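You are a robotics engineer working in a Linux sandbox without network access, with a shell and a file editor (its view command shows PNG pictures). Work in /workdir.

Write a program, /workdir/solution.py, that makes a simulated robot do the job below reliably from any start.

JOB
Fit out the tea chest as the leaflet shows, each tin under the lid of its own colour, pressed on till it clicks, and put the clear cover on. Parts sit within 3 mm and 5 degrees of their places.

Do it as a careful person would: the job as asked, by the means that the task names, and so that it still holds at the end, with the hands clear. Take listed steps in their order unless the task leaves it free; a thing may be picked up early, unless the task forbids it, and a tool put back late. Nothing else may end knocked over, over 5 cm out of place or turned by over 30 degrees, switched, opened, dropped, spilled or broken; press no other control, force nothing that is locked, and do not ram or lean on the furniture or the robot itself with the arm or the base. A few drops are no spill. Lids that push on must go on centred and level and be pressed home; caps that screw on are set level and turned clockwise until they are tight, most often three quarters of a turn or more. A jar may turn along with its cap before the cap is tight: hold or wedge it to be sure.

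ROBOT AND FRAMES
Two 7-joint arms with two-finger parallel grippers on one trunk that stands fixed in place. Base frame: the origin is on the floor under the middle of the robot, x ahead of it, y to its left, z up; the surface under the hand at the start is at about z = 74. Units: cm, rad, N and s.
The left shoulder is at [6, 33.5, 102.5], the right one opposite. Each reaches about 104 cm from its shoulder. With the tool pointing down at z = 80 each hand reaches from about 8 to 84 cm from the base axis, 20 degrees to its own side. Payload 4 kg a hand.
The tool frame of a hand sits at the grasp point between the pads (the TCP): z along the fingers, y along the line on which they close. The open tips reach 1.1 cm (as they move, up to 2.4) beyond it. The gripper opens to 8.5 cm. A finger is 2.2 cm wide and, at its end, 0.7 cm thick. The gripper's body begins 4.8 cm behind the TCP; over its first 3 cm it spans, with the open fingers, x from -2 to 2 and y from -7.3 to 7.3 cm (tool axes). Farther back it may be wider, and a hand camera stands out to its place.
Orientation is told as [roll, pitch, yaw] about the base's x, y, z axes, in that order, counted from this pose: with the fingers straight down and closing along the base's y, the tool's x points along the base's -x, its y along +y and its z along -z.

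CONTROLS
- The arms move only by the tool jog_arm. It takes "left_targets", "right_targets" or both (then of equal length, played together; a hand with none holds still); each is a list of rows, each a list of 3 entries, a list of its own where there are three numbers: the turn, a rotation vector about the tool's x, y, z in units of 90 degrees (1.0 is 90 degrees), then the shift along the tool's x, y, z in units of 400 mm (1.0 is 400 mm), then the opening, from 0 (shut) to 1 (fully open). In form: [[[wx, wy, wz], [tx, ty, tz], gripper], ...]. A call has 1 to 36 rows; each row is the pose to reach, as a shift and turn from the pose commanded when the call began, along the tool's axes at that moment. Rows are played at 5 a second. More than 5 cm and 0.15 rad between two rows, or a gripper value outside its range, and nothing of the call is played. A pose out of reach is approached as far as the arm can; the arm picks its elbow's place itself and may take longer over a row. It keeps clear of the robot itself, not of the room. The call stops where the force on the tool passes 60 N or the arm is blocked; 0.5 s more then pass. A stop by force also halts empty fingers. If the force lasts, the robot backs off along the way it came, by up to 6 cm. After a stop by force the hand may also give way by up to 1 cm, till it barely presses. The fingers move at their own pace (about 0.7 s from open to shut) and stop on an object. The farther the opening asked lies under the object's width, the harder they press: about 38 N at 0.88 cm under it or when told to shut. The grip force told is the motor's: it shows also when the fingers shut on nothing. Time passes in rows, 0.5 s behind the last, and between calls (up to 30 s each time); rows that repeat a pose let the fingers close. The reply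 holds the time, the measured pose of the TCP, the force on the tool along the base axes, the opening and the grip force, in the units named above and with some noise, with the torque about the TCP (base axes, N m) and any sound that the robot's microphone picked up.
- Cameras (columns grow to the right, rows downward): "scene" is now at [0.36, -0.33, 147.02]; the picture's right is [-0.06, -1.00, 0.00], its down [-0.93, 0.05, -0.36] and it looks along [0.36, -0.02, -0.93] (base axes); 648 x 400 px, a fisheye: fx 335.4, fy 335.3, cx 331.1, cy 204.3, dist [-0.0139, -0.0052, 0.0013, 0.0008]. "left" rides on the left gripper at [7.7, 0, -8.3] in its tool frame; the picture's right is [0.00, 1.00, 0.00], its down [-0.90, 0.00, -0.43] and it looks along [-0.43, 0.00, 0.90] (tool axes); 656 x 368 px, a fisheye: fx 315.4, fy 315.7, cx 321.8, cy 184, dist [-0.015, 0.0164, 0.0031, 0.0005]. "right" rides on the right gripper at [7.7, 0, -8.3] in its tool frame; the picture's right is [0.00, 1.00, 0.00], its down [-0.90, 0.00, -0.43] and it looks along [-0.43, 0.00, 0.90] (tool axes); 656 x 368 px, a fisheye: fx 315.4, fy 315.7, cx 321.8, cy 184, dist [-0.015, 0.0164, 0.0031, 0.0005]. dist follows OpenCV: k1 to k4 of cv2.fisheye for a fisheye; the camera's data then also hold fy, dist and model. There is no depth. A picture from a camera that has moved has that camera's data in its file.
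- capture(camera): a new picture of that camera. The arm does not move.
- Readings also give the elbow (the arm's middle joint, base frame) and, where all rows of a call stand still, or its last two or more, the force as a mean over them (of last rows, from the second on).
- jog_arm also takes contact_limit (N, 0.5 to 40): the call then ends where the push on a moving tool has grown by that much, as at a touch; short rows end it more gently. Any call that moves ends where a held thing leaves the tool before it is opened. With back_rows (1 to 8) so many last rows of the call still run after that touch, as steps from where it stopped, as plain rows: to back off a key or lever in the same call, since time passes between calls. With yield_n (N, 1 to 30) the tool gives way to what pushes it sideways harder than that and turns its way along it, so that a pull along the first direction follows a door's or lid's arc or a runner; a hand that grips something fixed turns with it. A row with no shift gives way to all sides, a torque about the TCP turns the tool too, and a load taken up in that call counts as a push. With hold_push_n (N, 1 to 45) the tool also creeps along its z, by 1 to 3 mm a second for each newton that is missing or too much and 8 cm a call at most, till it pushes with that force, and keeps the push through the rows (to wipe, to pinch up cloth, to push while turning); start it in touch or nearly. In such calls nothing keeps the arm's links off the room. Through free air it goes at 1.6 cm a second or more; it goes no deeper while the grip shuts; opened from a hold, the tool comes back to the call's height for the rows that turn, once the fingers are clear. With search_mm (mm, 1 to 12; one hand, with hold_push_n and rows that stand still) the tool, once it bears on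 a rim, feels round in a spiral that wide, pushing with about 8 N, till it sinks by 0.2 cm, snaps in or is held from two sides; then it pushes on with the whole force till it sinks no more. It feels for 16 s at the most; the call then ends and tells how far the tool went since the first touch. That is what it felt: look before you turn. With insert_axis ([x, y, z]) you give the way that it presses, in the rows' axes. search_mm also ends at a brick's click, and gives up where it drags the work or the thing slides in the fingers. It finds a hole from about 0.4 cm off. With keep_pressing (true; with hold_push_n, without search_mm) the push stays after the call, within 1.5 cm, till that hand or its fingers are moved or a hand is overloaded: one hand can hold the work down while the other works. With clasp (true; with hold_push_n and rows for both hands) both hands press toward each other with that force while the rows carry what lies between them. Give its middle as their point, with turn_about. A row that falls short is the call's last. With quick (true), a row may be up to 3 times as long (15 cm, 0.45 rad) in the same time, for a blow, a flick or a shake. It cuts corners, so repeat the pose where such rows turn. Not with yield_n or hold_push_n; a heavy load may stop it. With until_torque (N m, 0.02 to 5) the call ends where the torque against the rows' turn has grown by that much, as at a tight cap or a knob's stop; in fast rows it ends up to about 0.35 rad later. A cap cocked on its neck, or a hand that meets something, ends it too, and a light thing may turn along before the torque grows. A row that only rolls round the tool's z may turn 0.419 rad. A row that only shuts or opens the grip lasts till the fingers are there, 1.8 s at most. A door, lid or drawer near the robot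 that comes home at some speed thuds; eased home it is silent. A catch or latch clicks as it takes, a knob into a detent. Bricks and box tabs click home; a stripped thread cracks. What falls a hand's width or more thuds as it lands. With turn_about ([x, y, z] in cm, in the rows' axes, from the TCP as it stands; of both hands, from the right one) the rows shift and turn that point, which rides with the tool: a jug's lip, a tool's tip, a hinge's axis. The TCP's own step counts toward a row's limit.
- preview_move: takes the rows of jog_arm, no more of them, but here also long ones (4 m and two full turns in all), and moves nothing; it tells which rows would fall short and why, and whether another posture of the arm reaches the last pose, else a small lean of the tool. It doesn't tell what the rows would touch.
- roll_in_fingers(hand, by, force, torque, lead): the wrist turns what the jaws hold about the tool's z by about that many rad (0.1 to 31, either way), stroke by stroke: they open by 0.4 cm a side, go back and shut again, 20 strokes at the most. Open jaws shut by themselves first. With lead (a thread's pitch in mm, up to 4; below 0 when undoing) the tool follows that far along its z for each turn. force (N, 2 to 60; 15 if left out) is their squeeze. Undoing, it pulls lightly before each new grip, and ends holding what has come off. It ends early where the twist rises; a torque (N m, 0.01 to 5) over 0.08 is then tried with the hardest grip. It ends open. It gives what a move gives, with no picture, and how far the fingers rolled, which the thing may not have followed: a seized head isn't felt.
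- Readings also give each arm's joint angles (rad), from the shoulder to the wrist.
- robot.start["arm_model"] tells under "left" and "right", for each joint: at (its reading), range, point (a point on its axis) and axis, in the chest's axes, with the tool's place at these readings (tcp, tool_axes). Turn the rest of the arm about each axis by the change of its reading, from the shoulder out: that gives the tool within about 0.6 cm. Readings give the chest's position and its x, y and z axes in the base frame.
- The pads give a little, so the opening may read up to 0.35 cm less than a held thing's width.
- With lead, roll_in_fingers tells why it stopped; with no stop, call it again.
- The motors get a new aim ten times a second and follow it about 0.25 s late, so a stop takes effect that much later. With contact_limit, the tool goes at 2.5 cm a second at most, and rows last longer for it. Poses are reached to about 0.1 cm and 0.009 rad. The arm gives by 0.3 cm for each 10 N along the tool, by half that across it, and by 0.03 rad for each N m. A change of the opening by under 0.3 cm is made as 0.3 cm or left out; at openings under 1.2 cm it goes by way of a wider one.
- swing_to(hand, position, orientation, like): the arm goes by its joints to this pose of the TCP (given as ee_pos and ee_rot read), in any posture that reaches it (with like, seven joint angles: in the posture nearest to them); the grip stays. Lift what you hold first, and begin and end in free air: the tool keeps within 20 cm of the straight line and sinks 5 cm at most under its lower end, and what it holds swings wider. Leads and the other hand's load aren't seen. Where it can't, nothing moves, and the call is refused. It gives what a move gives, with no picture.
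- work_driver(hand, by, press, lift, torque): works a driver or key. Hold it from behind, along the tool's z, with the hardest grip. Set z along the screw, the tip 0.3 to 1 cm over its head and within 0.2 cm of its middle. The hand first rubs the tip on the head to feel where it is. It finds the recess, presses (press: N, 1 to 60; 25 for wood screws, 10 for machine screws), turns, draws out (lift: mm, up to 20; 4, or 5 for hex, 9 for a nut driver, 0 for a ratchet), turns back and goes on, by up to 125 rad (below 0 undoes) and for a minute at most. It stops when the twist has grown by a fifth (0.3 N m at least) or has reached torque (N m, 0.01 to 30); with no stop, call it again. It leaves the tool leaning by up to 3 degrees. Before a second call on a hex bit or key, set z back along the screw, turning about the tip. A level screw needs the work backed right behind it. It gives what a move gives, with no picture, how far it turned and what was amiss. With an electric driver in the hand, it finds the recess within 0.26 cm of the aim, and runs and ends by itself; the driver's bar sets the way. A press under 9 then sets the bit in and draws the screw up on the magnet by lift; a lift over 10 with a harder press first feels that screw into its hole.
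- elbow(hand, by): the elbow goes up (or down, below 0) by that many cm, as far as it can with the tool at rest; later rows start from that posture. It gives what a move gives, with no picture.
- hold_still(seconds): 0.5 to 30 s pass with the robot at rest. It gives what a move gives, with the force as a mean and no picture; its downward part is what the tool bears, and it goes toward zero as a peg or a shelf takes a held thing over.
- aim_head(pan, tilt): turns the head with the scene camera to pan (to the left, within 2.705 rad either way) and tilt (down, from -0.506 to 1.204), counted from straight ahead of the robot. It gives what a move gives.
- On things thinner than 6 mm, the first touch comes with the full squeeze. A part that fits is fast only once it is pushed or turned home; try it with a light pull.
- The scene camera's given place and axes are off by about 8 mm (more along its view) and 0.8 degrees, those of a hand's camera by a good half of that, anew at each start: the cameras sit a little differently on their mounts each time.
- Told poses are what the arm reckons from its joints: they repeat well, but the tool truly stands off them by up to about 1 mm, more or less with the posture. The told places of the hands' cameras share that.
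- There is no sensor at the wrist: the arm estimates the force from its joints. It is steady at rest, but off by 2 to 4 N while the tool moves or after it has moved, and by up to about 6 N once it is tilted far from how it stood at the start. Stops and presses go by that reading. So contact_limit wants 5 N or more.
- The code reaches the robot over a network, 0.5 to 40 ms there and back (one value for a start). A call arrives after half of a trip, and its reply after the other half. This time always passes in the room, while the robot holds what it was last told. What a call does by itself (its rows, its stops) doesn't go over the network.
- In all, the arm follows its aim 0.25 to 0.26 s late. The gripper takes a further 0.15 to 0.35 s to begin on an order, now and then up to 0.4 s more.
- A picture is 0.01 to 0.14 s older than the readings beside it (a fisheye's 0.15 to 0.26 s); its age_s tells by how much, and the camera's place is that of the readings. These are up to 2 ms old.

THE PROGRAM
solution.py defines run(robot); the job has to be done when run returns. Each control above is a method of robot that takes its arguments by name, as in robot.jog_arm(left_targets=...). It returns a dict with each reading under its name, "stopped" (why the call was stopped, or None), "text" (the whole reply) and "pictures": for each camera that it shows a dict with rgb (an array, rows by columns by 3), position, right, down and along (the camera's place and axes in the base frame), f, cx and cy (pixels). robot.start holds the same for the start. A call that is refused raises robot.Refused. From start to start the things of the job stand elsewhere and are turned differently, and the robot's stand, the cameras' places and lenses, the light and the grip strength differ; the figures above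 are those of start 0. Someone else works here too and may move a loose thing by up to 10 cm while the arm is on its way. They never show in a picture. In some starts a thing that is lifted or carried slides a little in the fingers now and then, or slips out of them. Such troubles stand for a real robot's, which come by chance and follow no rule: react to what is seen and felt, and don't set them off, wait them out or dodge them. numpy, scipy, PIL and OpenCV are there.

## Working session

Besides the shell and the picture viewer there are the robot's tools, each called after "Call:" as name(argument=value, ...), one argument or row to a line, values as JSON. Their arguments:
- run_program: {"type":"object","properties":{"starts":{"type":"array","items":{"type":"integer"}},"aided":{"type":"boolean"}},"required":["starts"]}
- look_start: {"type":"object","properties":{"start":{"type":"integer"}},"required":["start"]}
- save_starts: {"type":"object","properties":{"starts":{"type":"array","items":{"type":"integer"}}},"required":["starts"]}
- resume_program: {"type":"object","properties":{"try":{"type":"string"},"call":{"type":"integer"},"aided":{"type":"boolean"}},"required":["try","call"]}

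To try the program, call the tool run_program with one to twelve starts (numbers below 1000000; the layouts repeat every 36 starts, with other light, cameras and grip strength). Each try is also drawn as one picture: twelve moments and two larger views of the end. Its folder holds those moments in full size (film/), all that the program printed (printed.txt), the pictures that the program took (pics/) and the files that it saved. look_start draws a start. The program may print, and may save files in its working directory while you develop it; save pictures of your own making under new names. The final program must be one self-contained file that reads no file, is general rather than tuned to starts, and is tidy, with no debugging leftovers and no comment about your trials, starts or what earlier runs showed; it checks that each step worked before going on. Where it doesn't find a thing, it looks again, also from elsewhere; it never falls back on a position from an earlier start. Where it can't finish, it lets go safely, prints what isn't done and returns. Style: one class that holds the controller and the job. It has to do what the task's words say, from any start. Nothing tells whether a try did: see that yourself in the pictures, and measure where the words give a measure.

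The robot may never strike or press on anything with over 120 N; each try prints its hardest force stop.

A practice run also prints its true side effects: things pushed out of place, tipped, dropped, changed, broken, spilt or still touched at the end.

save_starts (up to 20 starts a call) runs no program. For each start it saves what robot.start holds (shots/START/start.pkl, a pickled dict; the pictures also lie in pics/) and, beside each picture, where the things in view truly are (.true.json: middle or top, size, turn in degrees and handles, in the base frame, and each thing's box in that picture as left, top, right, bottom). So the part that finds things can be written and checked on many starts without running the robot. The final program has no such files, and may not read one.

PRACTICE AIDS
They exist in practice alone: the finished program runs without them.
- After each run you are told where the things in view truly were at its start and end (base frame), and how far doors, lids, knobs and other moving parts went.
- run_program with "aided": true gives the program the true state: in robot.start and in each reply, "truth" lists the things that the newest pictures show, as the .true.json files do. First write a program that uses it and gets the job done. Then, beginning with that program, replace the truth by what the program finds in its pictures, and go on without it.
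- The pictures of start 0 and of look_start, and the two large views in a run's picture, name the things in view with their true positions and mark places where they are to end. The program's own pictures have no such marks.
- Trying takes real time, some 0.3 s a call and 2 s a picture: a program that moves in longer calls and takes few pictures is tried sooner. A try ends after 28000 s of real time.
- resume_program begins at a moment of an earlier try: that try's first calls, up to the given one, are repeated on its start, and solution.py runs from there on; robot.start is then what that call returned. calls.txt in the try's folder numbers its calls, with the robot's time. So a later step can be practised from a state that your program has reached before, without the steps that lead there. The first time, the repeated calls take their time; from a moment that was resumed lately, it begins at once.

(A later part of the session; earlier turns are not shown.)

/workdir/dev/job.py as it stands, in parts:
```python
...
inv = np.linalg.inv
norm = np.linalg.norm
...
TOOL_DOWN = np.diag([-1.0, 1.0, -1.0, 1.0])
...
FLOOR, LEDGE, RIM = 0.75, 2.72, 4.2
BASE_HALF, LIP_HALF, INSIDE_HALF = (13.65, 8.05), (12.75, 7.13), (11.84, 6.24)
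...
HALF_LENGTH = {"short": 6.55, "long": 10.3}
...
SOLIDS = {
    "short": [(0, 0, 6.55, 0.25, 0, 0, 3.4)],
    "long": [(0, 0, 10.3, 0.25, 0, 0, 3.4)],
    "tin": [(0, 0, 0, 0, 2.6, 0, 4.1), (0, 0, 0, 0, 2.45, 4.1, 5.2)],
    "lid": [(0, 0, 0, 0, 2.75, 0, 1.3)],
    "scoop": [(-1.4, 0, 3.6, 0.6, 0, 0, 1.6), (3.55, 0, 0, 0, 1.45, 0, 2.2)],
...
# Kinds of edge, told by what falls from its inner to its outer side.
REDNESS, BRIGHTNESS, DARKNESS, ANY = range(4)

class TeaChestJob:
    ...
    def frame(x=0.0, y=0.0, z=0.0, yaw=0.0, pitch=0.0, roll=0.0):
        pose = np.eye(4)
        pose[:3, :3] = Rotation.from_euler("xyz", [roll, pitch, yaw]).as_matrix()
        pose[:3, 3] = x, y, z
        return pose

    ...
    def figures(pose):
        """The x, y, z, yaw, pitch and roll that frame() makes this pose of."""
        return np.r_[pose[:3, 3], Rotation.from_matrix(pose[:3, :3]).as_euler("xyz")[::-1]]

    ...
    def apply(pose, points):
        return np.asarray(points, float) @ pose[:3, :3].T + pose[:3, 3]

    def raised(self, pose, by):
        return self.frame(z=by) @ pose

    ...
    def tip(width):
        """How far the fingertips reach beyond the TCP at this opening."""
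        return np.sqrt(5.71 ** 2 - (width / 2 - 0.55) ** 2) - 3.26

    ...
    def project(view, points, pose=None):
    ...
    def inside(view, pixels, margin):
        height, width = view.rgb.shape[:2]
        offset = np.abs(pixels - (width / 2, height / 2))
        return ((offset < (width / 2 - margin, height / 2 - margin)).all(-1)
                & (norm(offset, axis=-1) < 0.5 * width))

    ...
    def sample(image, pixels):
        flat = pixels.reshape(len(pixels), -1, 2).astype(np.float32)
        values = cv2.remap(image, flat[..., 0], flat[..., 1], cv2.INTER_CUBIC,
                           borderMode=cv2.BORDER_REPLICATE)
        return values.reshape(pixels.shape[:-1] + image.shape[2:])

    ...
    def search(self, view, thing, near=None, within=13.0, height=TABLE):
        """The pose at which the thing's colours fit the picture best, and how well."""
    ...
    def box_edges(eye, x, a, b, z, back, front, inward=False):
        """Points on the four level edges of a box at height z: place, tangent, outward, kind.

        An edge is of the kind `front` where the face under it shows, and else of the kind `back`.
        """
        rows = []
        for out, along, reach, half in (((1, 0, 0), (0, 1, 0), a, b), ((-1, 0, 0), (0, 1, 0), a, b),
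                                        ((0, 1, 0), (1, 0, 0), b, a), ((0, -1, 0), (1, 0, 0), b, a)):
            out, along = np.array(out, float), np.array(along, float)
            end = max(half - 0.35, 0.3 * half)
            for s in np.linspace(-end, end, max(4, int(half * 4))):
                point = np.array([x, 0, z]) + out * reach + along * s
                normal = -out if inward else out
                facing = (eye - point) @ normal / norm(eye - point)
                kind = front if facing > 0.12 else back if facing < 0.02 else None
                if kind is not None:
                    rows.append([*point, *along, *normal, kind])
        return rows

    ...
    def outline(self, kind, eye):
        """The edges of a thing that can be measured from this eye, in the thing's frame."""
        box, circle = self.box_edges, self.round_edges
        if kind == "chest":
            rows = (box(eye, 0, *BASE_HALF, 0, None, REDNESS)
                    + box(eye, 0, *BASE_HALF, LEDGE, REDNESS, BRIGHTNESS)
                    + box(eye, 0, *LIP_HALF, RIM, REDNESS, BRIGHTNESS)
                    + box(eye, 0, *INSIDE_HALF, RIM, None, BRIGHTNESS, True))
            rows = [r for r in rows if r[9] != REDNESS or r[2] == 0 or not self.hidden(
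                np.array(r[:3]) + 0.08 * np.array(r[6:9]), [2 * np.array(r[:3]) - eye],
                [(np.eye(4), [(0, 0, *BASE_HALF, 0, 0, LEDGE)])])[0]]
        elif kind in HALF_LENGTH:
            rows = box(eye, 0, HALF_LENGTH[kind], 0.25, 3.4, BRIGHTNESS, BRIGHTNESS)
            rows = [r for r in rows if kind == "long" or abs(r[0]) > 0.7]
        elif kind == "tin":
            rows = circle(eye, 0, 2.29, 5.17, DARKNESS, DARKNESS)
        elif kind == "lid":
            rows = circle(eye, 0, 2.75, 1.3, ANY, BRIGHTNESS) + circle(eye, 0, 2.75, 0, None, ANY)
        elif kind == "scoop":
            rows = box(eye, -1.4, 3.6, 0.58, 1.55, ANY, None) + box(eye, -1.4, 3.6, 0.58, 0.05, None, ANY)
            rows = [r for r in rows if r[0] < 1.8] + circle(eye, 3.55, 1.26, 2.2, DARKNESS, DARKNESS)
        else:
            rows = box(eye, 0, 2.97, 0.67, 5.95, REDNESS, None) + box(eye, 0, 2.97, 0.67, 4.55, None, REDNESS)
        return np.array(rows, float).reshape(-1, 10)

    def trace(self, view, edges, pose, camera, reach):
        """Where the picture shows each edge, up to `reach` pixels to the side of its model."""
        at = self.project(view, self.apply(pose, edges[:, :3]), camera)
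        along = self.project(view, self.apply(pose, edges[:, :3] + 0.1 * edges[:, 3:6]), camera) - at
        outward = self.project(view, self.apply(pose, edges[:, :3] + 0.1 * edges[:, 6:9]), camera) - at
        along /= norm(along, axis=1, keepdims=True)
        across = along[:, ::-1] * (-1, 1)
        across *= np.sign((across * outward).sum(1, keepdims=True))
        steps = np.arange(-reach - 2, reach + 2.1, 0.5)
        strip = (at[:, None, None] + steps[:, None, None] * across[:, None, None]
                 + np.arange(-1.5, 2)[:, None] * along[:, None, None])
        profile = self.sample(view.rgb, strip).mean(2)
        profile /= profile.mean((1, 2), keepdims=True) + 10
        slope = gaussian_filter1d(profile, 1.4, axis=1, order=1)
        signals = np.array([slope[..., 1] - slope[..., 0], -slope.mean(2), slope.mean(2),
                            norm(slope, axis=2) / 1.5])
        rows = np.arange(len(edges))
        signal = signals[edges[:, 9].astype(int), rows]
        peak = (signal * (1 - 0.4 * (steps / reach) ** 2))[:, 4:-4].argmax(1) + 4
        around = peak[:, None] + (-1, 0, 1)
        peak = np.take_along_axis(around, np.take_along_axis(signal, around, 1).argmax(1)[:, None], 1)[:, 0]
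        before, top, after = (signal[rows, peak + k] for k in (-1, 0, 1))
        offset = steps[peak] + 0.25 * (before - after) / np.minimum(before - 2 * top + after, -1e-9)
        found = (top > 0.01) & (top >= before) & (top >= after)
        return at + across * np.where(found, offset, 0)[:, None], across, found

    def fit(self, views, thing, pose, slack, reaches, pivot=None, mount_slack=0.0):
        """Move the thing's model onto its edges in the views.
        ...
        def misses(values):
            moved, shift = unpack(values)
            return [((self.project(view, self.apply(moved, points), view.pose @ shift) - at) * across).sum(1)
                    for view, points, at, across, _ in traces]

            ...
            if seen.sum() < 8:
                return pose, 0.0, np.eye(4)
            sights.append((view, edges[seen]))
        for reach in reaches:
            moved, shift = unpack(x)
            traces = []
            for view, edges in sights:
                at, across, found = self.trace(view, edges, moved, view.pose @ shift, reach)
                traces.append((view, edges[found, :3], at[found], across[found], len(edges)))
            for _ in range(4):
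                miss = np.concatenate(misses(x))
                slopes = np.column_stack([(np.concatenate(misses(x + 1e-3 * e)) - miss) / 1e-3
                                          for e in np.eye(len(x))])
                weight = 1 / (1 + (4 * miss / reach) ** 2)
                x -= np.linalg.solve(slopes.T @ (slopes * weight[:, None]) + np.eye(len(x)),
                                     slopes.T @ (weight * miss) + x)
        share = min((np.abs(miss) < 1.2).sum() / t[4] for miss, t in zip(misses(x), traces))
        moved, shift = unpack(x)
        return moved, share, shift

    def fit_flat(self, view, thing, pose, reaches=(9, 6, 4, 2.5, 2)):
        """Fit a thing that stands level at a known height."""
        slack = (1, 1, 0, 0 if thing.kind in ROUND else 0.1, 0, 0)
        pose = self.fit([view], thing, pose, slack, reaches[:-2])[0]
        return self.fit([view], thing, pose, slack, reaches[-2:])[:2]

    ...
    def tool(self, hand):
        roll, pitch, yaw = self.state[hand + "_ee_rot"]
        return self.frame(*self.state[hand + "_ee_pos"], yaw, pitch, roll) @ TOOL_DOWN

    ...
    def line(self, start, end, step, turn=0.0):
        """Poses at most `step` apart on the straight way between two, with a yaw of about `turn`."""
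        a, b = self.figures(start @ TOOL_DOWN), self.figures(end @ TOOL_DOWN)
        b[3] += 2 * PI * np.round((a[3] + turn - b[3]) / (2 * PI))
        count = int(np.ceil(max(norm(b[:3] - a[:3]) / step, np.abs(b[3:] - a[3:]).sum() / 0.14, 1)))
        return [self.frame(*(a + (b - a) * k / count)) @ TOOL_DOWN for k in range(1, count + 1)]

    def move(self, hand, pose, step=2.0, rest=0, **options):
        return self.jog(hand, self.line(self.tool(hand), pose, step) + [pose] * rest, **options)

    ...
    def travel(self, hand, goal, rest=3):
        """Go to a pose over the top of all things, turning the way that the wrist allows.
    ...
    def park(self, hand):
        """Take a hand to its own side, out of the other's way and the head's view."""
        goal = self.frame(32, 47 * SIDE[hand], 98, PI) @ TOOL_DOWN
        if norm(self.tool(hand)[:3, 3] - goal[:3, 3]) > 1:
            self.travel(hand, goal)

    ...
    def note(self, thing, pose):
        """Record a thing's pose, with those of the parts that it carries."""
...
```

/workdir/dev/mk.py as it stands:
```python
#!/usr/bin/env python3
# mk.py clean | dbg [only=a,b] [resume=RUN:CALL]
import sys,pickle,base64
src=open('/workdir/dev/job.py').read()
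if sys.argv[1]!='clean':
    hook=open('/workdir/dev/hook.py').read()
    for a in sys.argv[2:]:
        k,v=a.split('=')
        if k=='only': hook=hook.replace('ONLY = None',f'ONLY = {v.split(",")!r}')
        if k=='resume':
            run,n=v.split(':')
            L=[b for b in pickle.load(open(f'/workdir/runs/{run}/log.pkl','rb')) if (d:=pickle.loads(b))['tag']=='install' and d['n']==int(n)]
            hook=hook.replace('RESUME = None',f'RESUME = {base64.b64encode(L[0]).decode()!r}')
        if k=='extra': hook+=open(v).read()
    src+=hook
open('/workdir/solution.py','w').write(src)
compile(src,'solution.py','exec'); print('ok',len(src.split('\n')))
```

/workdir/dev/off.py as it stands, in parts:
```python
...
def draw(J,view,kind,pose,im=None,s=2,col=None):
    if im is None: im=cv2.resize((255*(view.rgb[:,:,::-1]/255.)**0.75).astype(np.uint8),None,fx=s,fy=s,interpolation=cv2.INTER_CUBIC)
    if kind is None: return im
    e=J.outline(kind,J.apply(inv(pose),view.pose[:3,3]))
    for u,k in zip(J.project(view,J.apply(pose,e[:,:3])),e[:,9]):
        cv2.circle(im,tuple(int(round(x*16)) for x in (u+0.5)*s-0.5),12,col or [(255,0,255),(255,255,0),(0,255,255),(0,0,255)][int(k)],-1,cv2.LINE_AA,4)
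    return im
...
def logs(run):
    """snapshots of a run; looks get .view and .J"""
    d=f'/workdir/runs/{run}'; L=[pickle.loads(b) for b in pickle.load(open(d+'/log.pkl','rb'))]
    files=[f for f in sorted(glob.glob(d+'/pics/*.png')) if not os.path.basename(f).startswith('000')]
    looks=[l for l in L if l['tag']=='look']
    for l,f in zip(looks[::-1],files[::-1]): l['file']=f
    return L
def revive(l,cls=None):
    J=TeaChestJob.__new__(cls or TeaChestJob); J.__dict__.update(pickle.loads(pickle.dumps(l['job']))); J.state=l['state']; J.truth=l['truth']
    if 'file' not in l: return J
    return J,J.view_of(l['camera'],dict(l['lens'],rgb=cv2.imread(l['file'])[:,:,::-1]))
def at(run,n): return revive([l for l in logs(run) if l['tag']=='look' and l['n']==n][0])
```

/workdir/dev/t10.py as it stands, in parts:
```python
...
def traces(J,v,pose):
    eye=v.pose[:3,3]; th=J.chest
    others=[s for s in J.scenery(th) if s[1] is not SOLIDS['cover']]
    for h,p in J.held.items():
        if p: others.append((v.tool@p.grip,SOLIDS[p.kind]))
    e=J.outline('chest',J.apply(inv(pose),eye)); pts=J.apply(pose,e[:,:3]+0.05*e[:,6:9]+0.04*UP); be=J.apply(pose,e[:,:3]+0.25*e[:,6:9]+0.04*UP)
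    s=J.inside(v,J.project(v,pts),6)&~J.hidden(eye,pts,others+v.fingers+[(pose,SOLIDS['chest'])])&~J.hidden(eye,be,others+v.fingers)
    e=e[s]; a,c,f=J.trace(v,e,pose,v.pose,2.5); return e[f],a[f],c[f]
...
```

```bash
cd /workdir && sed -n '/=== scoop/,$p' runs/011_start9/log.txt | grep -v "search" | cut -c1-180 | tail -42; grep -h "offset scoop" runs/011*/log.txt
```

```text
    fit scoop 0.67 (62.09 -9.77 81.60 | -2.1 14.9 -0.1) err[ 0.47  0.03 -0.54] -0.1deg truetilt 17
    grip scoop True change (-0.01 0.03 -0.01 | 0.1 0.4 -0.0)
    fit chest 0.53 (61.78 0.40 74.00 | -91.7 0.0 0.0) err[-0.12  0.    0.  ] 0.3deg
    fit chest 0.58 (61.84 0.39 74.00 | -92.0 0.0 0.0) err[-0.06 -0.01  0.  ] 0.0deg
    fit chest 0.82 (61.42 0.39 74.00 | -92.2 0.0 0.0) err[-0.48 -0.01  0.  ] -0.2deg
    fit chest 0.90 (61.39 0.40 74.00 | -92.1 0.0 0.0) err[-0.51 -0.    0.  ] -0.1deg
  [355] t571 lower>move 3  L [58.04 -9.68 84.58] [-0.002, 0.084, -0.037] F[-0.6, -0.7, 1.4] w1.21 g31.4
  [356] t573 lower>move 9 {'contact_limit': 6} L [58.19 -9.68 81.  ] [-0.002, 0.084, -0.037] F[-0.6, 0.4, 0.0] w1.21 g31.8
  [357] t574 settle>move 1 {'contact_limit': 6} L [58.08 -9.6  81.12] [0.008, 0.075, -0.037] F[-0.2, -0.7, -1.7] w1.21 g32.1
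  [358] t574 settle>move 1 {'contact_limit': 6} L [58.12 -9.69 81.16] [-0.002, 0.084, -0.037] F[-1.3, -0.6, -1.0] w1.21 g31.8
  [359] t575 lower>move 2 {'contact_limit': 8} L [58.11 -9.68 80.49] [0.0, 0.082, -0.037] F[-0.1, -0.3, 0.1] w1.21 g31.9
  [360] t576 release>set_opening 2  L [58.13 -9.67 80.52] [-0.002, 0.084, -0.037] F[-0.1, -1.2, -1.0] w1.6 g0.1
  [361] t578 release>move 3  L [58.06 -9.7  83.97] [-0.002, 0.084, -0.037] F[-1.4, 0.1, 0.6] w1.6 g0.0
  [362] t580 check>travel 8  L [56.78 -9.58 84.63] [0.004, -0.195, -0.037] F[-0.1, -1.9, -0.2] w1.6 g0.1
  [363] look left (check)
    fit chest 0.54 (61.42 0.37 74.00 | -92.2 0.0 0.0) err[-0.48 -0.03  0.  ] -0.2deg
    fit chest 0.58 (61.42 0.37 74.00 | -92.1 0.0 0.0) err[-0.48 -0.03  0.  ] -0.1deg
    fit chest 0.38 (61.41 0.23 74.00 | -94.4 0.0 0.0) err[-0.49 -0.17  0.  ] -2.4deg
    fit chest 0.41 (61.42 0.21 74.00 | -94.3 0.0 0.0) err[-0.48 -0.19  0.  ] -2.3deg
  [364] t582 check>travel 4  L [56.72 -9.58 86.58] [-0.005, -0.206, -0.035] F[0.2, -1.0, -1.3] w1.6 g0.0
  [365] look left (check)
    fit chest 0.55 (61.48 0.36 74.00 | -92.3 0.0 0.0) err[-0.42 -0.04  0.  ] -0.3deg
    fit chest 0.59 (61.46 0.36 74.00 | -92.2 0.0 0.0) err[-0.44 -0.04  0.  ] -0.2deg
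    fit chest 0.17 (66.90 -3.52 74.00 | 12.1 0.0 0.0) err[ 5.   -3.92  0.  ] -75.9deg
    fit chest 0.18 (66.91 -3.48 74.00 | 12.3 0.0 0.0) err[ 5.01 -3.88  0.  ] -75.7deg
  [366] t584 check>travel 4  L [56.74 -9.58 88.5 ] [0.002, -0.197, -0.037] F[-0.7, -2.4, 0.4] w1.6 g0.0
  [367] look left (check)
    fit chest 0.54 (61.49 0.38 74.00 | -92.2 0.0 0.0) err[-0.41 -0.02  0.  ] -0.2deg
    fit chest 0.60 (61.47 0.38 74.00 | -92.2 0.0 0.0) err[-0.43 -0.02  0.  ] -0.2deg
    fit chest 0.49 (61.63 0.40 74.00 | -91.2 0.0 0.0) err[-0.27  0.    0.  ] 0.8deg
    fit chest 0.52 (61.63 0.40 74.00 | -91.2 0.0 0.0) err[-0.27 -0.    0.  ] 0.8deg
  [368] t586 check>travel 4  L [56.73 -9.59 90.59] [0.0, -0.201, -0.036] F[-0.1, -1.0, -0.4] w1.6 g0.0
  [369] look left (check)
    fit chest 0.52 (61.50 0.36 74.00 | -92.1 0.0 0.0) err[-0.4  -0.04  0.  ] -0.1deg
    fit chest 0.56 (61.47 0.36 74.00 | -92.0 0.0 0.0) err[-0.43 -0.04  0.  ] -0.0deg
    fit chest 0.50 (61.64 0.32 74.00 | 87.2 0.0 0.0) err[-0.26 -0.08  0.  ] -0.8deg
    fit chest 0.51 (61.64 0.31 74.00 | 87.0 0.0 0.0) err[-0.26 -0.09  0.  ] -1.0deg
Stopped: the scoop could not be put in its place
  [370] t592 park>travel 22  L [34.95 40.27 97.07] [0.003, -0.018, 2.763] F[-1.4, -2.1, 1.1] w1.6 g0.0
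  [371] t594 park>travel 6  L [32.09 46.94 98.07] [-0.003, -0.007, 3.138] F[-0.5, -1.4, 0.2] w1.6 g0.1
Not done: scoop, cover
calls 371 cpu 35 robot time 594.1
    offset scoop 0.060469701130476027 (10.12 0.05 0.75 | 89.8 0.0 0.0)
    offset scoop 0.1842664958037087 (10.21 -0.18 0.75 | 89.8 0.0 0.0)
```

```bash
cd /workdir && sed -n '/=== scoop/,$p' runs/011_start9/log.txt | grep -v "search" | cut -c1-180 | head -48 | tail -34; cd dev; python3 - <<'E'
from off import *
ims=[]
for run,n in (('011_start9',354),('011_start9',363),('011_start4',71),('011_start4',77)):
    J,v=at(run,n); im=draw(J,v,'chest' if n!=71 else None,J.chest.pose,s=1); ims.append(im)
cv2.imwrite('/tmp/a.png',np.vstack([np.hstack(ims[:2]),np.hstack(ims[2:])]))
E
```

```text
  [339] t539 grab>move 6 {'contact_limit': 10} L [78.61  1.6  77.35] [0.0, 0.3, 2.824] F[-2.2, -0.2, -0.8] w3.04 g0.0
  [340] t541 grab>set_opening 2  L [78.62  1.6  77.44] [0.0, 0.3, 2.824] F[-1.4, -0.6, -1.1] w1.21 g31.4
  [341] t542 pick>move 3  L [78.63  1.63 79.47] [0.0, 0.3, 2.824] F[-2.5, -2.0, -0.1] w1.21 g31.4
  [342] t546 put_down>travel 21  L [53.54 28.37 79.92] [-0.007, 0.302, -2.616] F[-0.7, -2.4, -0.1] w1.21 g31.7
  [343] t549 put_down>move 7 {'contact_limit': 8} L [53.7  28.53 77.42] [0.0, 0.297, -2.615] F[-1.4, -1.5, 1.6] w1.21 g31.1  !! stopped in row 7 (left hand): touch
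  [344] t550 release>set_opening 2  L [53.6  28.49 77.43] [0.0, 0.297, -2.615] F[-1.0, -1.4, 0.6] w1.6 g0.1
  [345] t551 release>move 3  L [53.62 28.51 80.97] [0.002, 0.299, -2.614] F[1.1, -1.0, 0.1] w1.6 g0.0
    plan scoop left cost 2.2 pick (54.71 29.14 77.32 | -150.0 -11.5 0.0)
  [346] t554 approach>travel 10  L [54.64 29.12 83.79] [0.001, -0.197, -2.62] F[-0.5, -1.1, 1.3] w8.51 g0.0
  [347] look left (approach)
    fit scoop 1.00 (50.96 26.92 74.00 | -149.8 0.0 0.0) err[-0.04 -0.08  0.  ] 0.2deg
    fit scoop 1.00 (50.96 26.92 74.00 | -149.8 0.0 0.0) err[-0.04 -0.08  0.  ] 0.2deg
    plan scoop left cost 2.2 pick (54.66 29.08 77.32 | -149.8 -11.5 0.0)
  [348] t556 grab>move 4  L [54.69 29.1  79.94] [0.0, -0.197, -2.611] F[-1.1, -1.6, 0.5] w3.04 g0.1
  [349] t558 grab>move 6 {'contact_limit': 10} L [54.68 29.03 77.32] [0.002, -0.206, -2.618] F[-0.9, 0.6, 1.5] w3.04 g0.1
  [350] t559 grab>set_opening 2  L [54.68 29.03 77.32] [0.002, -0.206, -2.618] F[-0.7, 0.8, 1.8] w1.21 g31.9
  [351] t560 pick>move 3  L [54.67 29.   79.4 ] [0.002, -0.206, -2.618] F[0.3, 0.5, 0.3] w1.21 g31.9
  [352] t566 line_up>travel 25  L [57.6  -0.32 87.18] [0.0, 0.016, 0.853] F[-1.5, -0.9, -0.3] w1.21 g32.0
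  [353] t568 line_up>travel 11  L [58.6  -9.64 86.56] [-0.002, 0.093, -0.037] F[-0.5, -1.0, 0.1] w1.21 g32.1
  [354] look left (line_up)
    fit scoop 1.00 (61.69 -9.74 82.12 | -2.1 17.2 -0.1) err[ 0.12  0.05 -0.03] -0.1deg truetilt 17
    fit scoop 1.00 (61.88 -9.74 81.88 | -2.0 16.1 -0.1) err[ 0.29  0.05 -0.26] -0.0deg truetilt 17
    fit scoop 0.67 (62.09 -9.77 81.60 | -2.1 14.9 -0.1) err[ 0.47  0.03 -0.54] -0.1deg truetilt 17
    grip scoop True change (-0.01 0.03 -0.01 | 0.1 0.4 -0.0)
    fit chest 0.53 (61.78 0.40 74.00 | -91.7 0.0 0.0) err[-0.12  0.    0.  ] 0.3deg
    fit chest 0.58 (61.84 0.39 74.00 | -92.0 0.0 0.0) err[-0.06 -0.01  0.  ] 0.0deg
    fit chest 0.82 (61.42 0.39 74.00 | -92.2 0.0 0.0) err[-0.48 -0.01  0.  ] -0.2deg
    fit chest 0.90 (61.39 0.40 74.00 | -92.1 0.0 0.0) err[-0.51 -0.    0.  ] -0.1deg
  [355] t571 lower>move 3  L [58.04 -9.68 84.58] [-0.002, 0.084, -0.037] F[-0.6, -0.7, 1.4] w1.21 g31.4
  [356] t573 lower>move 9 {'contact_limit': 6} L [58.19 -9.68 81.  ] [-0.002, 0.084, -0.037] F[-0.6, 0.4, 0.0] w1.21 g31.8
  [357] t574 settle>move 1 {'contact_limit': 6} L [58.08 -9.6  81.12] [0.008, 0.075, -0.037] F[-0.2, -0.7, -1.7] w1.21 g32.1
  [358] t574 settle>move 1 {'contact_limit': 6} L [58.12 -9.69 81.16] [-0.002, 0.084, -0.037] F[-1.3, -0.6, -1.0] w1.21 g31.8
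  [359] t575 lower>move 2 {'contact_limit': 8} L [58.11 -9.68 80.49] [0.0, 0.082, -0.037] F[-0.1, -0.3, 0.1] w1.21 g31.9
  [360] t576 release>set_opening 2  L [58.13 -9.67 80.52] [-0.002, 0.084, -0.037] F[-0.1, -1.2, -1.0] w1.6 g0.1
```

View /tmp/a.png

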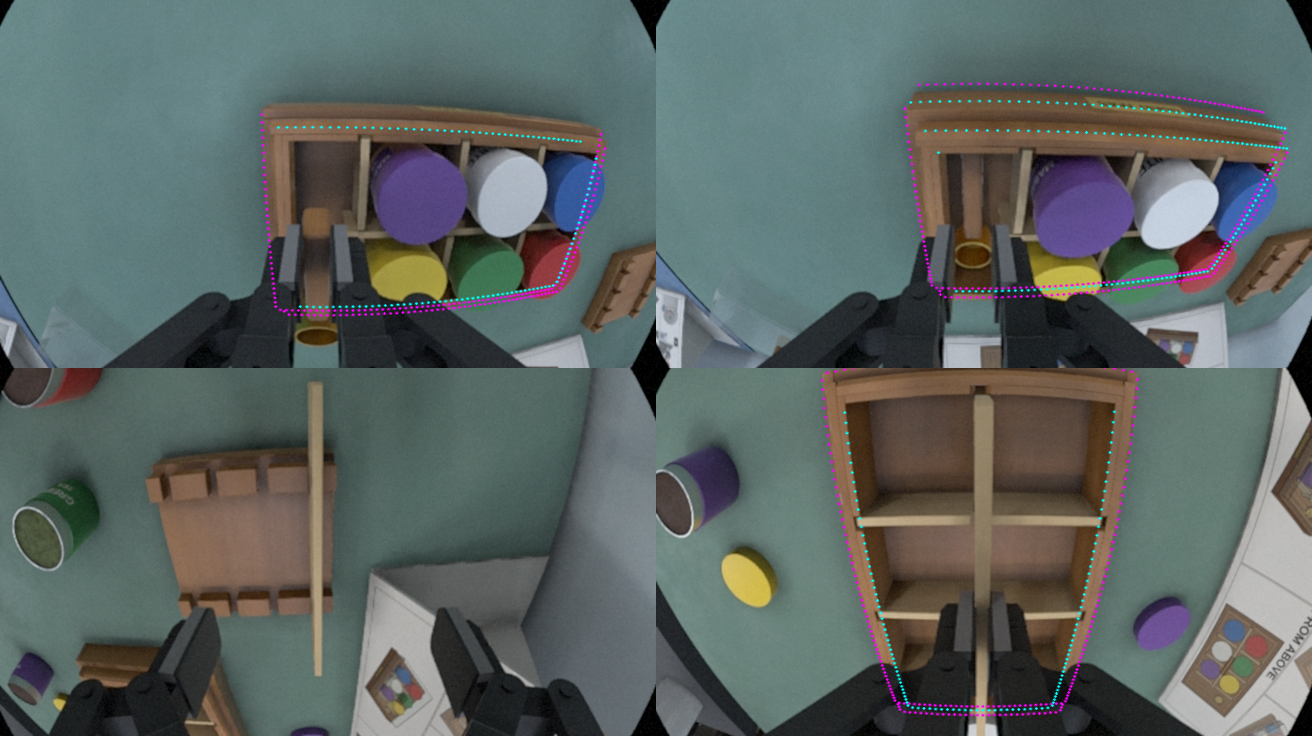

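```bash
cd /workdir && python3 - <<'E'
s=open('dev/job.py').read()
s=s.replace("REDNESS, BRIGHTNESS, DARKNESS, ANY = range(4)","REDNESS, BRIGHTNESS, DARKNESS, HUE, ANY = range(5)")
s=s.replace('''                kind = front if facing > 0.12 else back if facing < 0.02 else None
                if kind is not None:
                    rows.append([*point, *along, *normal, kind])''','''                kind = back if facing < 0.01 else front if facing > 0.12 or front != BRIGHTNESS else None
                if kind is not None:
                    rows.append([*point, *along, *normal, kind])''')
s=s.replace('''                    + box(eye, 0, *INSIDE_HALF, RIM, None, BRIGHTNESS, True))''','''                    + box(eye, 0, *INSIDE_HALF, RIM, ANY, BRIGHTNESS, True))''')
s=s.replace('''            rows = box(eye, 0, HALF_LENGTH[kind], 0.25, 3.4, BRIGHTNESS, BRIGHTNESS)
            rows = [r for r in rows if kind == "long" or abs(r[0]) > 0.7]
''','''            half = HALF_LENGTH[kind]
            ends = box(eye, 0, half, 0.25, 3.4, HUE, None) + box(eye, 0, half, 0.25, 0, None, HUE)
            rows = [r for r in box(eye, 0, half, 0.25, 3.4, BRIGHTNESS, BRIGHTNESS) if r[3] and abs(r[0]) > 0.7]
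            if kind == "short":
                ends += box(eye, 0, 0.3, 0.25, 3.4, BRIGHTNESS, BRIGHTNESS, True)
            rows += [r for r in ends if r[4]]
''')
s=s.replace('''        signals = np.array([slope[..., 1] - slope[..., 0], -slope.mean(2), slope.mean(2),
                            norm(slope, axis=2) / 1.5])''','''        shade = profile[:, :len(steps) // 3].mean(1, keepdims=True)
        shade /= norm(shade, axis=2, keepdims=True) + 1e-6
        signals = np.array([slope[..., 1] - slope[..., 0], -slope.mean(2), slope.mean(2),
                            norm(np.cross(slope, shade), axis=2), norm(slope, axis=2) / 1.5])''')
s=s.replace('''                traces.append((view, edges[found, :3], at[found], across[found], len(edges)))''','''                traces.append((view, edges[found, :3], at[found], across[found], found))''')
s=s.replace('''        share = min((np.abs(miss) < 1.2).sum() / t[4] for miss, t in zip(misses(x), traces))
''','''        shares = []
        for miss, (_, edges), (*_, found) in zip(misses(x), sights, traces):
            found[found] = np.abs(miss) < 1.2
            lengthwise = np.abs(edges[:, 3]) > 0.7
            shares += [found[group].mean() for group in (lengthwise, ~lengthwise) if group.sum() > 3]
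''').replace("        return moved, share, shift\n","        return moved, min(shares), shift\n")
open('dev/job.py','w').write(s)
o=open('dev/off.py').read().replace("[(255,0,255),(255,255,0),(0,255,255),(0,0,255)]","[(255,0,255),(255,255,0),(0,255,255),(0,255,0),(0,0,255)]")
o+='''
def truth_of(J,th,pose):
    n={"chest":"tea chest","scoop":"tea scoop","cover":"clear chest cover","tin":f"{th.colour} tea tin","lid":f"{th.colour} tin lid","long":"long divider","short":"short divider"}.get(th.kind)
    c=[t for t in J.truth or [] if t['name']==n]
    if not c: return None
    mid=J.apply(pose,(0,0,max(s[6] for s in SOLIDS[th.kind])/2)); t=min(c,key=lambda t:norm(mid-t['centre']))
    return (mid-t['centre'])@pose[:3,:3], t
'''
open('dev/off.py','w').write(o)
E
cat > dev/t12.py <<'E'
from off import *
import collections
R=collections.defaultdict(list)
for run in sys.argv[1:]:
    L=logs(run); cur=None; done=set()
    for l in L:
        if l['tag']=='install': cur=l['part']; seen=set(); continue
        if l['who'] not in ('approach','line_up','check') or 'divider' not in cur or l['who'] in seen: continue
        seen.add(l['who']); J,v=revive(l); p=[d for d in J.dividers if not d.done][0]
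        if l['who']=='approach':
            pose,sc=J.search(v,J.rack,J.rack.pose[:3,3]); J.note(J.rack,pose); pose,sh=J.fit_flat(v,p,p.pose)
            rackpose=pose
        elif l['who']=='line_up':
            pivot=inv(p.grip)@J.frame(z=J.tip(0.5)-0.5)
            pose,sh,_=J.fit([v],p,v.tool@p.grip,(0.2,0.1,0.15,0.01,0.015,0.003),(10,6,4,3),pivot)
            p.pose=pose; c,csh=J.fit_flat(v,J.chest,J.chest.pose,(4,3,2))
        else:
            c,csh=J.fit_flat(v,J.chest,J.chest.pose,(4,3,2)); pose,sh=J.fit_flat(v,p,p.pose,(6,4,3,2))
        e,t=truth_of(J,p,pose); sg=np.sign(J.apply(inv(pose),v.pose[:3,3])[0]); e[:2]*=sg
        R[l['who'],p.kind].append((*e,sh))
        if abs(e[0])>0.12 or sh<0.8: print(run,l['n'],l['who'],p.kind,e,round(sh,2),t['tilt'])
for k,v in R.items(): print(k,len(v),'mean',np.mean(v,0),'std',np.std(v,0))
E
cd dev; python3 t12.py 011_start{1,2,3,4,6,9}
```

```text
011_start1 28 approach short [ 0.12 -0.01  0.  ] 0.75 0
011_start1 209 check short [ 4.38  0.02 -2.75] 0.33 27
011_start1 231 approach short [ 0.19 -0.    0.  ] 0.75 0
011_start2 33 line_up short [-0.11 -0.08  0.13] 0.75 0
011_start3 33 line_up short [ 0.01 -0.14  0.13] 0.79 0
011_start3 40 check short [ 0.18 -0.04  0.05] 1.0 0
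011_start3 42 approach short [-0.25 -0.03  0.  ] 0.5 0
011_start3 48 line_up short [ 0.21 -0.08 -0.07] 0.58 0
011_start3 55 check short [ 0.15 -0.05  0.05] 1.0 0
011_start3 57 approach short [-0.21 -0.03  0.  ] 0.5 0
011_start3 63 line_up short [ 0.39 -0.08  0.22] 0.5 1
011_start3 69 check short [ 0.12 -0.12  0.05] 1.0 0
011_start4 27 approach short [0.06 0.06 0.  ] 0.69 0
011_start4 41 approach short [-0.17  0.06  0.  ] 0.5 0
011_start4 47 line_up short [ 0.23 -0.06  0.13] 0.88 0
011_start4 53 check short [-0.17 -0.04  0.05] 0.33 0
011_start4 55 approach short [ 0.12 -0.12  0.  ] 1.0 0
011_start4 61 line_up short [-0.15 -0.07  0.13] 0.67 0
011_start4 77 line_up long [ 0.12 -0.01 -0.  ] 1.0 0
011_start6 26 approach short [0.04 0.02 0.  ] 0.62 0
011_start6 38 check short [0.13 0.05 0.05] 1.0 0
011_start6 65 approach short [ 0.12 -0.01  0.  ] 1.0 0
011_start6 79 approach long [-0.05  0.04  0.  ] 0.5 0
011_start6 85 line_up long [0.24 0.03 0.06] 0.96 0
011_start6 91 check long [0.08 0.07 0.05] 0.5 0
011_start9 26 approach short [-0.12 -0.    0.  ] 0.5 0
011_start9 32 line_up short [-0.06 -0.12 -0.15] 0.6 0
011_start9 38 check short [ 0.13 -0.05  0.05] 0.67 0
011_start9 62 check short [ 0.14 -0.11  0.05] 1.0 0
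011_start9 76 check short [-0.14 -0.01  0.05] 0.33 0
011_start9 90 check long [-0.22 -0.03  0.05] 0.5 0
('approach', 'short') 16 mean [ 0.01 -0.    0.    0.8 ] std [0.13 0.04 0.   0.21]
('line_up', 'short') 16 mean [ 0.03 -0.08 -0.02  0.82] std [0.14 0.03 0.15 0.16]
('check', 'short') 14 mean [ 0.38 -0.04 -0.15  0.83] std [1.11 0.05 0.72 0.27]
('approach', 'long') 4 mean [-0.04  0.02  0.    0.88] std [0.04 0.04 0.   0.22]
('line_up', 'long') 4 mean [ 0.08 -0.02  0.03  0.99] std [0.11 0.03 0.03 0.02]
('check', 'long') 3 mean [-0.02  0.    0.05  0.67] std [0.14 0.05 0.   0.24]
```

```bash
cd /workdir/dev && cat > t13.py <<'E'
from off import *
cols=[]
for a in sys.argv[1:]:
    run,n=a.split(':'); J,v=at(run,int(n)); p=[d for d in J.dividers if not d.done][0]
    if J.held[v.camera]: pose=v.tool@p.grip
    else:
        pose,sc=J.search(v,J.rack,J.rack.pose[:3,3]); J.note(J.rack,pose); pose=J.fit_flat(v,p,p.pose)[0]
    e,t=truth_of(J,p,pose); pose=pose@J.frame(-e[0])
    E=J.outline(p.kind,J.apply(inv(pose),v.pose[:3,3])); E=E[E[:,4]!=0]
    a_,c,f=J.trace(v,E,pose,v.pose,6); U=J.project(v,J.apply(pose,E[:,:3])); ims=[]
    for x in (1,0,-1):
        sg=np.sign(J.apply(inv(pose),v.pose[:3,3])[0]); m=np.round(E[:,0]*sg/HALF_LENGTH[p.kind])==x
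        if not m.any(): ims.append(np.zeros((240,180,3),np.uint8)); continue
        c0=U[m].mean(0); M=np.array([[6,0,90-6*c0[0]],[0,6,120-6*c0[1]]]); im=cv2.warpAffine(v.rgb[:,:,::-1],M,(180,240),flags=cv2.INTER_CUBIC); im=(255*(im.clip(0)/im.max())**0.8).astype(np.uint8)
        for u,w,ff in zip(U[m],a_[m],f[m]):
            cv2.circle(im,tuple(int(x) for x in (M@[*u,1])),2,(0,0,255),-1)
            if ff: cv2.circle(im,tuple(int(x) for x in (M@[*w,1])),2,(255,0,0),-1)
        ims.append(im)
    im=np.vstack(ims); cv2.putText(im,a[4:],(5,15),0,0.5,(0,255,255)); cols.append(im)
cv2.imwrite('/tmp/a.png',np.hstack(cols))
E
python3 t13.py 011_start3:42 011_start3:48 011_start3:63 011_start4:41 011_start4:47 011_start1:231 011_start6:85 011_start6:79
```

```text
/workdir/dev/t13.py:14: RuntimeWarning: invalid value encountered in divide
  c0=U[m].mean(0); M=np.array([[6,0,90-6*c0[0]],[0,6,120-6*c0[1]]]); im=cv2.warpAffine(v.rgb[:,:,::-1],M,(180,240),flags=cv2.INTER_CUBIC); im=(255*(im.clip(0)/im.max())**0.8).astype(np.uint8)
/workdir/dev/t13.py:14: RuntimeWarning: invalid value encountered in cast
  c0=U[m].mean(0); M=np.array([[6,0,90-6*c0[0]],[0,6,120-6*c0[1]]]); im=cv2.warpAffine(v.rgb[:,:,::-1],M,(180,240),flags=cv2.INTER_CUBIC); im=(255*(im.clip(0)/im.max())**0.8).astype(np.uint8)
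```

View /tmp/a.png

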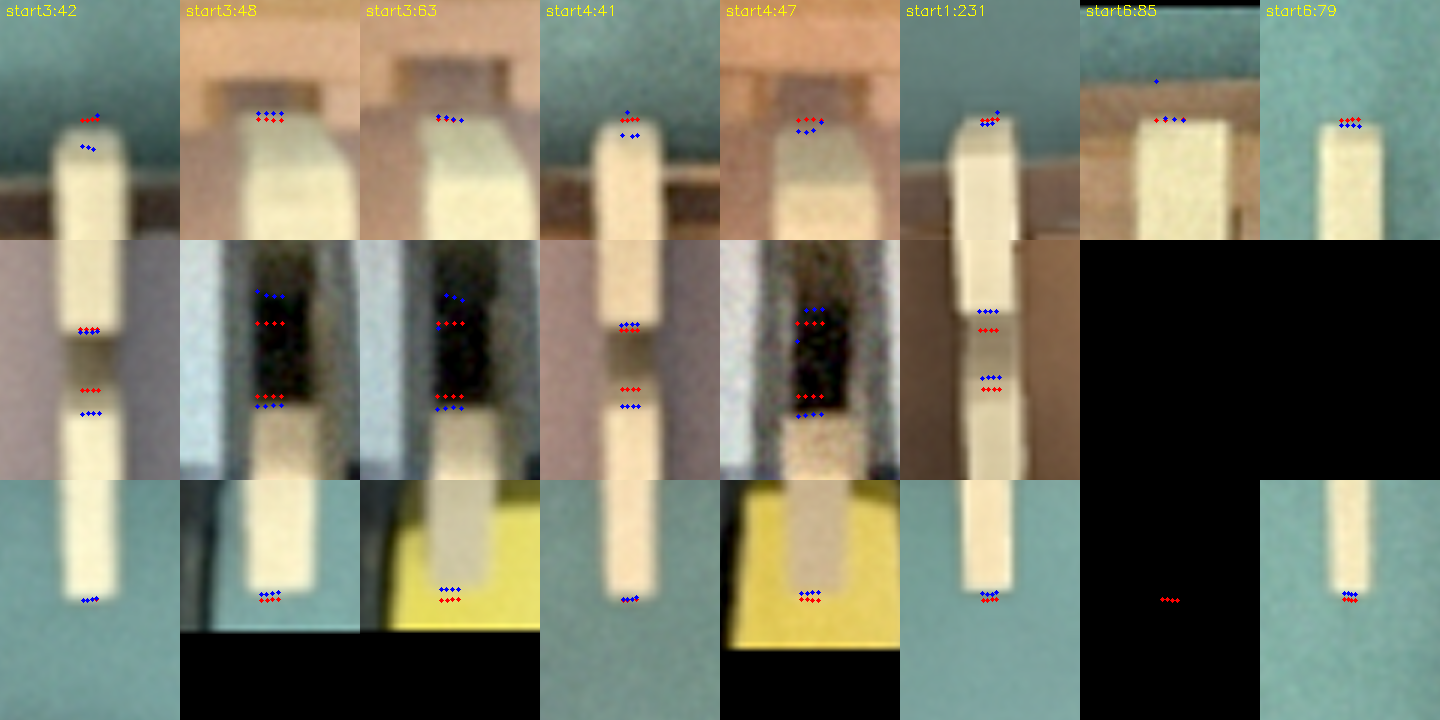

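```bash
cd /workdir/dev && cat > t14.py <<'E'
from off import *
# rectify the first short divider's face from views that see it from the side, and the chest rim
best=[]
for run in ('011_start6','011_start9','011_start1','011_start4'):
    for l in logs(run):
        if l['tag']!='look' or l['camera']=='scene' or l['who']!='calibrate': continue
        J,v=revive(l); mount=logs.__dict__.setdefault(run,logs(run)[-1]['job']['mount']) if run not in logs.__dict__ else logs.__dict__[run]
        v.pose=v.tool@mount[v.camera]
        t=min([t for t in J.truth if t['name']=='short divider'],key=lambda t:t['centre'][0],default=None)
        if not t: continue
        P=J.frame(*t['centre'][:2],75.8,np.radians(t['yaw'])); eye=J.apply(inv(P),v.pose[:3,3])
        x,z=np.meshgrid(np.arange(-8,8,0.025),np.arange(4.2,-0.8,-0.025)); U=J.project(v,J.apply(P,np.stack([x,np.full_like(x,-0.25),z],-1)))
        if J.inside(v,U,0).mean()>0.95 and eye[1]<-8: best.append((norm(eye),J.sample(v.rgb,U)))
best.sort(key=lambda b:b[0]); print([round(b[0]) for b in best])
ims=[(255*(b[1].clip(0,255)/255)**0.7).astype(np.uint8)[:,:,::-1] for b in best[:4]]
J,v=at('011_start1',34); p=J.fit_flat(v,J.chest,J.chest.pose)[0]
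for s in (1,-1):
    x,y=np.meshgrid(np.arange(-7.2,-4,0.005),s*np.arange(7.3,5.9,-0.005)); im=J.sample(v.rgb,J.project(v,J.apply(p,np.stack([x,y,np.full_like(x,RIM)],-1)))).clip(0,255).astype(np.uint8)[:,:,::-1].copy()
    for yy in (7.13,6.55,6.24): cv2.line(im,(0,int((7.3-yy)/0.005)),(200,int((7.3-yy)/0.005)),(255,0,0))
    ims.append(im)
while len(ims)<6: ims.insert(0,ims[0]*0)
cv2.imwrite('/tmp/a.png',np.vstack([np.hstack(ims[i:i+2]) for i in range(0,6,2)]))
E
python3 t14.py
```

```text
[36, 37, 42, 51]
```

View /tmp/a.png

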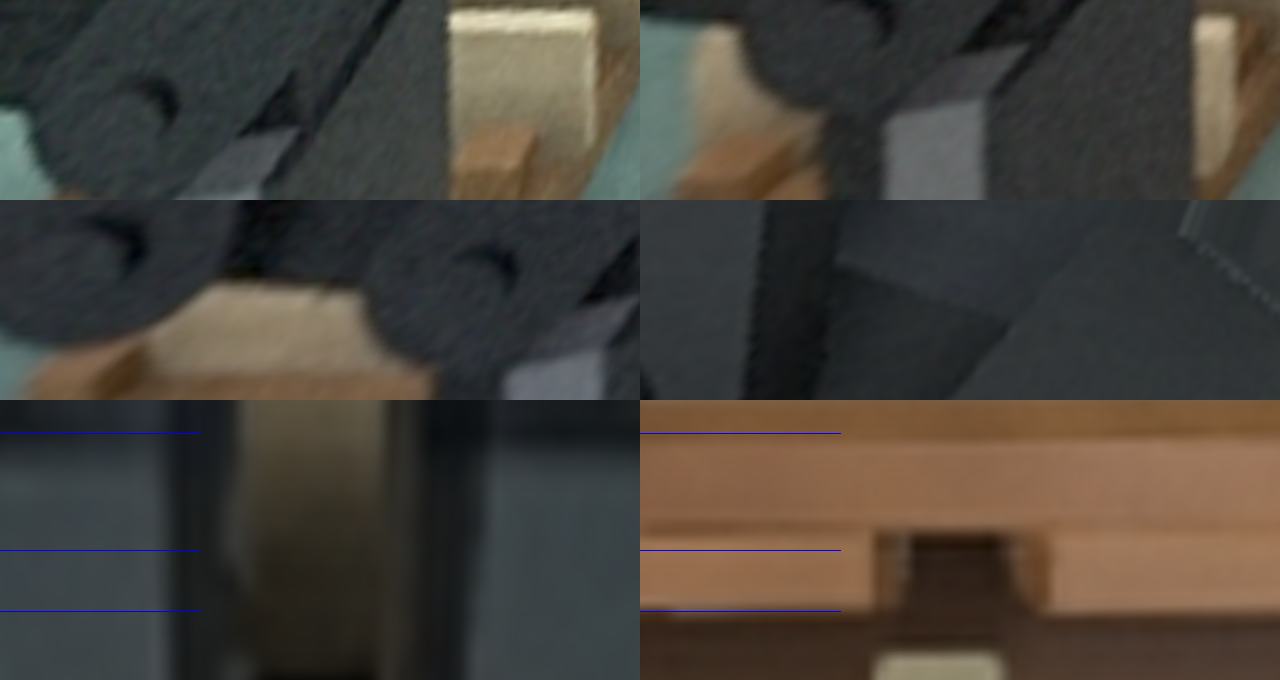

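```bash
cd /workdir && cat > dev/x2.py <<'E'

class Debug(Debug):
    def run(self):
        hand = "left"; self.park("right"); rec = []
        for x, y, yaw in ((57, 7, 3.12), (40, -8, 1.86), (62, -6, -1.57)):
            goal = self.frame(x, y, 84, yaw) @ TOOL_DOWN
            for mode in ("plain", "comp", "plain", "comp"):
                self.travel(hand, self.raised(goal, 6) @ self.frame(0.7, -0.5))
                aim = np.eye(4); line = f"{x} {mode:5s}"
                for h in (4, 3, 2.5, 2, 1.5, 1):
                    want = self.raised(goal, h)
                    self.move(hand, want @ aim, step=0.4, rest=1, contact_limit=8)
                    e = inv(want) @ self.tool(hand); f = self.figures(e)
                    line += " |%3.0f%4.0f;%3.0f%3.0f%3.0f" % (f[0] * 100, f[1] * 100, *(f[3:] * 1000))
                    if mode == "comp": aim = aim @ self.frame(-f[0] * 0.7, -f[1] * 0.7)
                rec.append(line)
        print("\n".join("R" + r for r in rec))
E
python3 dev/mk.py dbg extra=dev/x2.py
```

```text
ok 1228
```

Call:
run_program(
  starts=[1],
)

```text
start 1: the program ran to its end; ended at 129 s after 87 calls; force stops 0; side effects: none; picture: runs/012_start1/film.png
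truly, at the start (base frame, cm): tea chest middle [45.4, -6.9, 76.1], turned 16.0 degrees; short divider middle [71.4, 27.2, 77.5], turned -91.0 degrees; short divider middle [74.4, 27.1, 77.5], turned -91.0 degrees; short divider middle [77.4, 27.1, 77.5], turned -91.0 degrees; long divider middle [80.4, 27.1, 77.5], turned -91.0 degrees; red tea tin middle [62.9, 19.9, 76.6], turned 146.0 degrees; green tea tin middle [36.4, 13.2, 76.6], turned -74.0 degrees; yellow tea tin middle [47.6, 21.4, 76.6], turned 11.0 degrees; blue tea tin middle [46.3, 37.4, 76.6], turned -65.0 degrees; white tea tin middle [60.8, 37.8, 76.6], turned 45.0 degrees; purple tea tin middle [77.3, 5.8, 76.6], turned -143.0 degrees; tea scoop middle [71.7, -5.6, 75.1], turned 114.0 degrees; clear chest cover middle [83.3, -39.6, 77.0], turned -110.0 degrees; red tin lid middle [60.7, -46.4, 74.6], turned 47.0 degrees; green tin lid middle [62.5, -35.9, 74.6], turned -64.0 degrees; yellow tin lid middle [54.8, -26.4, 74.6], turned -87.0 degrees
truly, at the end (base frame, cm): tea chest middle [45.4, -6.9, 76.1], turned 16.0 degrees; short divider middle [71.4, 27.2, 77.5], turned -91.0 degrees; short divider middle [74.4, 27.1, 77.5], turned -91.0 degrees; short divider middle [77.4, 27.1, 77.5], turned -91.0 degrees; long divider middle [80.4, 27.1, 77.5], turned -91.0 degrees; red tea tin middle [62.9, 19.9, 76.6], turned 146.0 degrees; green tea tin middle [36.4, 13.2, 76.6], turned -74.0 degrees; yellow tea tin middle [47.6, 21.4, 76.6], turned 11.0 degrees; blue tea tin middle [46.3, 37.4, 76.6], turned -65.0 degrees; white tea tin middle [60.8, 37.8, 76.6], turned 45.0 degrees; purple tea tin middle [77.3, 5.8, 76.6], turned -143.0 degrees; tea scoop middle [71.7, -5.6, 75.1], turned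 114.0 degrees; clear chest cover middle [83.3, -39.6, 77.0], turned -110.0 degrees; red tin lid middle [60.7, -46.4, 74.6], turned 47.0 degrees; green tin lid middle [62.5, -35.9, 74.6], turned -64.0 degrees; yellow tin lid middle [54.8, -26.4, 74.6], turned -87.0 degrees
2 |  3   7;  1  2 -2 | -1  -5;  1  2 -2 | -3   1; -6 -5  3 | -2  -2;  3 -5  3 |  9   0;  3  3 -5
R62 comp  | -2  -6;  1 -3 -2 | -1   8;  1 -3 -4 |  4  -8;  0  2  5 |  2   8;  1  2 -3 | -2  -3;  1  2 -3 | -6   1;  1  2  5
R62 plain |  0  -2;  1  0  3 | -2  -2; -6 -2 -2 | -1  -1;  3 -2 -4 |  1   3;  3 -2 -4 |  2   2; -6  9  7 | -1  -1;  3 -2 -4
R62 comp  |  3  -3;  2 -3  3 | -8   5;  3  6  2 |  6  -9;  2 -3 -7 | -3  10; -6 -3  2 |  2   1;  2  5  2 |  0  -3;  2 -4  2
calls 87 cpu 0 robot time 128.7
```

```bash
cd /workdir; grep "^R" runs/012_start1/log.txt
```

```text
R57 plain |  3  -3;  1  0 -3 |  1  -3;  1  0 -3 |  2   1;  1  1  6 | -1   4;  1  1 -4 | -1   2; -8  2  5 | -4  -6;  1  2 -4
R57 comp  | -1  -8;  3 -1 -2 | -1  15;  1  0  7 |  2  -9;  1  0 -3 |  0   1; -8  0 -2 |  6  -3;  1  0 -1 |-13   5;  1 -2 -1
R57 plain | -7   1;  1 -2 -2 |  6   2;  3  5 -1 | -5  -3;  1 -4 -2 |  4  -1; -8  6  0 |  1   2;  1 -3  0 | -2  -1;  1 -3  0
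R57 comp  |  1   1;  3  3 -0 |  3  -3; -6 -5 -0 | -4  -3;  3 -4  0 | -4   5;  3  5 -0 |  3   6; -6 -4 -0 | -0  -5;  3  7  0
R40 plain | -2   3;  1 -1  3 |  5  -3;  1 -0  5 | -0   4;  2 -3 -3 |  4  -3; -8  5 -7 | -5   4;  2 -2  5 | -2  -2;  2  0  5
R40 comp  | -4  -2;  1 -3 -4 |  8  -3;  1  9  1 | -3   3; -8  0  5 | -3   7;  1 -4 -4 |  1  -5;  1 -4 -4 | -3  -2;  2  7  2
R40 plain |  2  -2;  1 -4 -3 |  1   3; -4  2  0 |  3   1; -4  2  0 | -2   1;  5  2 -0 | -1   1;  5  0 -2 | -3  -2; -2 -4  2
R40 comp  |  1  -2; -2  3 -2 |  5  -3; -2  3 -2 | -7   7;  5 -4  0 |  6  -1; -4 -2  0 | -8  -4;  5  7 -2 |  3   8; -4 -2  0
R62 plain |  1  -4;  1  2 -2 |  3   7;  1  2 -2 | -1  -5;  1  2 -2 | -3   1; -6 -5  3 | -2  -2;  3 -5  3 |  9   0;  3  3 -5
R62 comp  | -2  -6;  1 -3 -2 | -1   8;  1 -3 -4 |  4  -8;  0  2  5 |  2   8;  1  2 -3 | -2  -3;  1  2 -3 | -6   1;  1  2  5
R62 plain |  0  -2;  1  0  3 | -2  -2; -6 -2 -2 | -1  -1;  3 -2 -4 |  1   3;  3 -2 -4 |  2   2; -6  9  7 | -1  -1;  3 -2 -4
R62 comp  |  3  -3;  2 -3  3 | -8   5;  3  6  2 |  6  -9;  2 -3 -7 | -3  10; -6 -3  2 |  2   1;  2  5  2 |  0  -3;  2 -4  2
```

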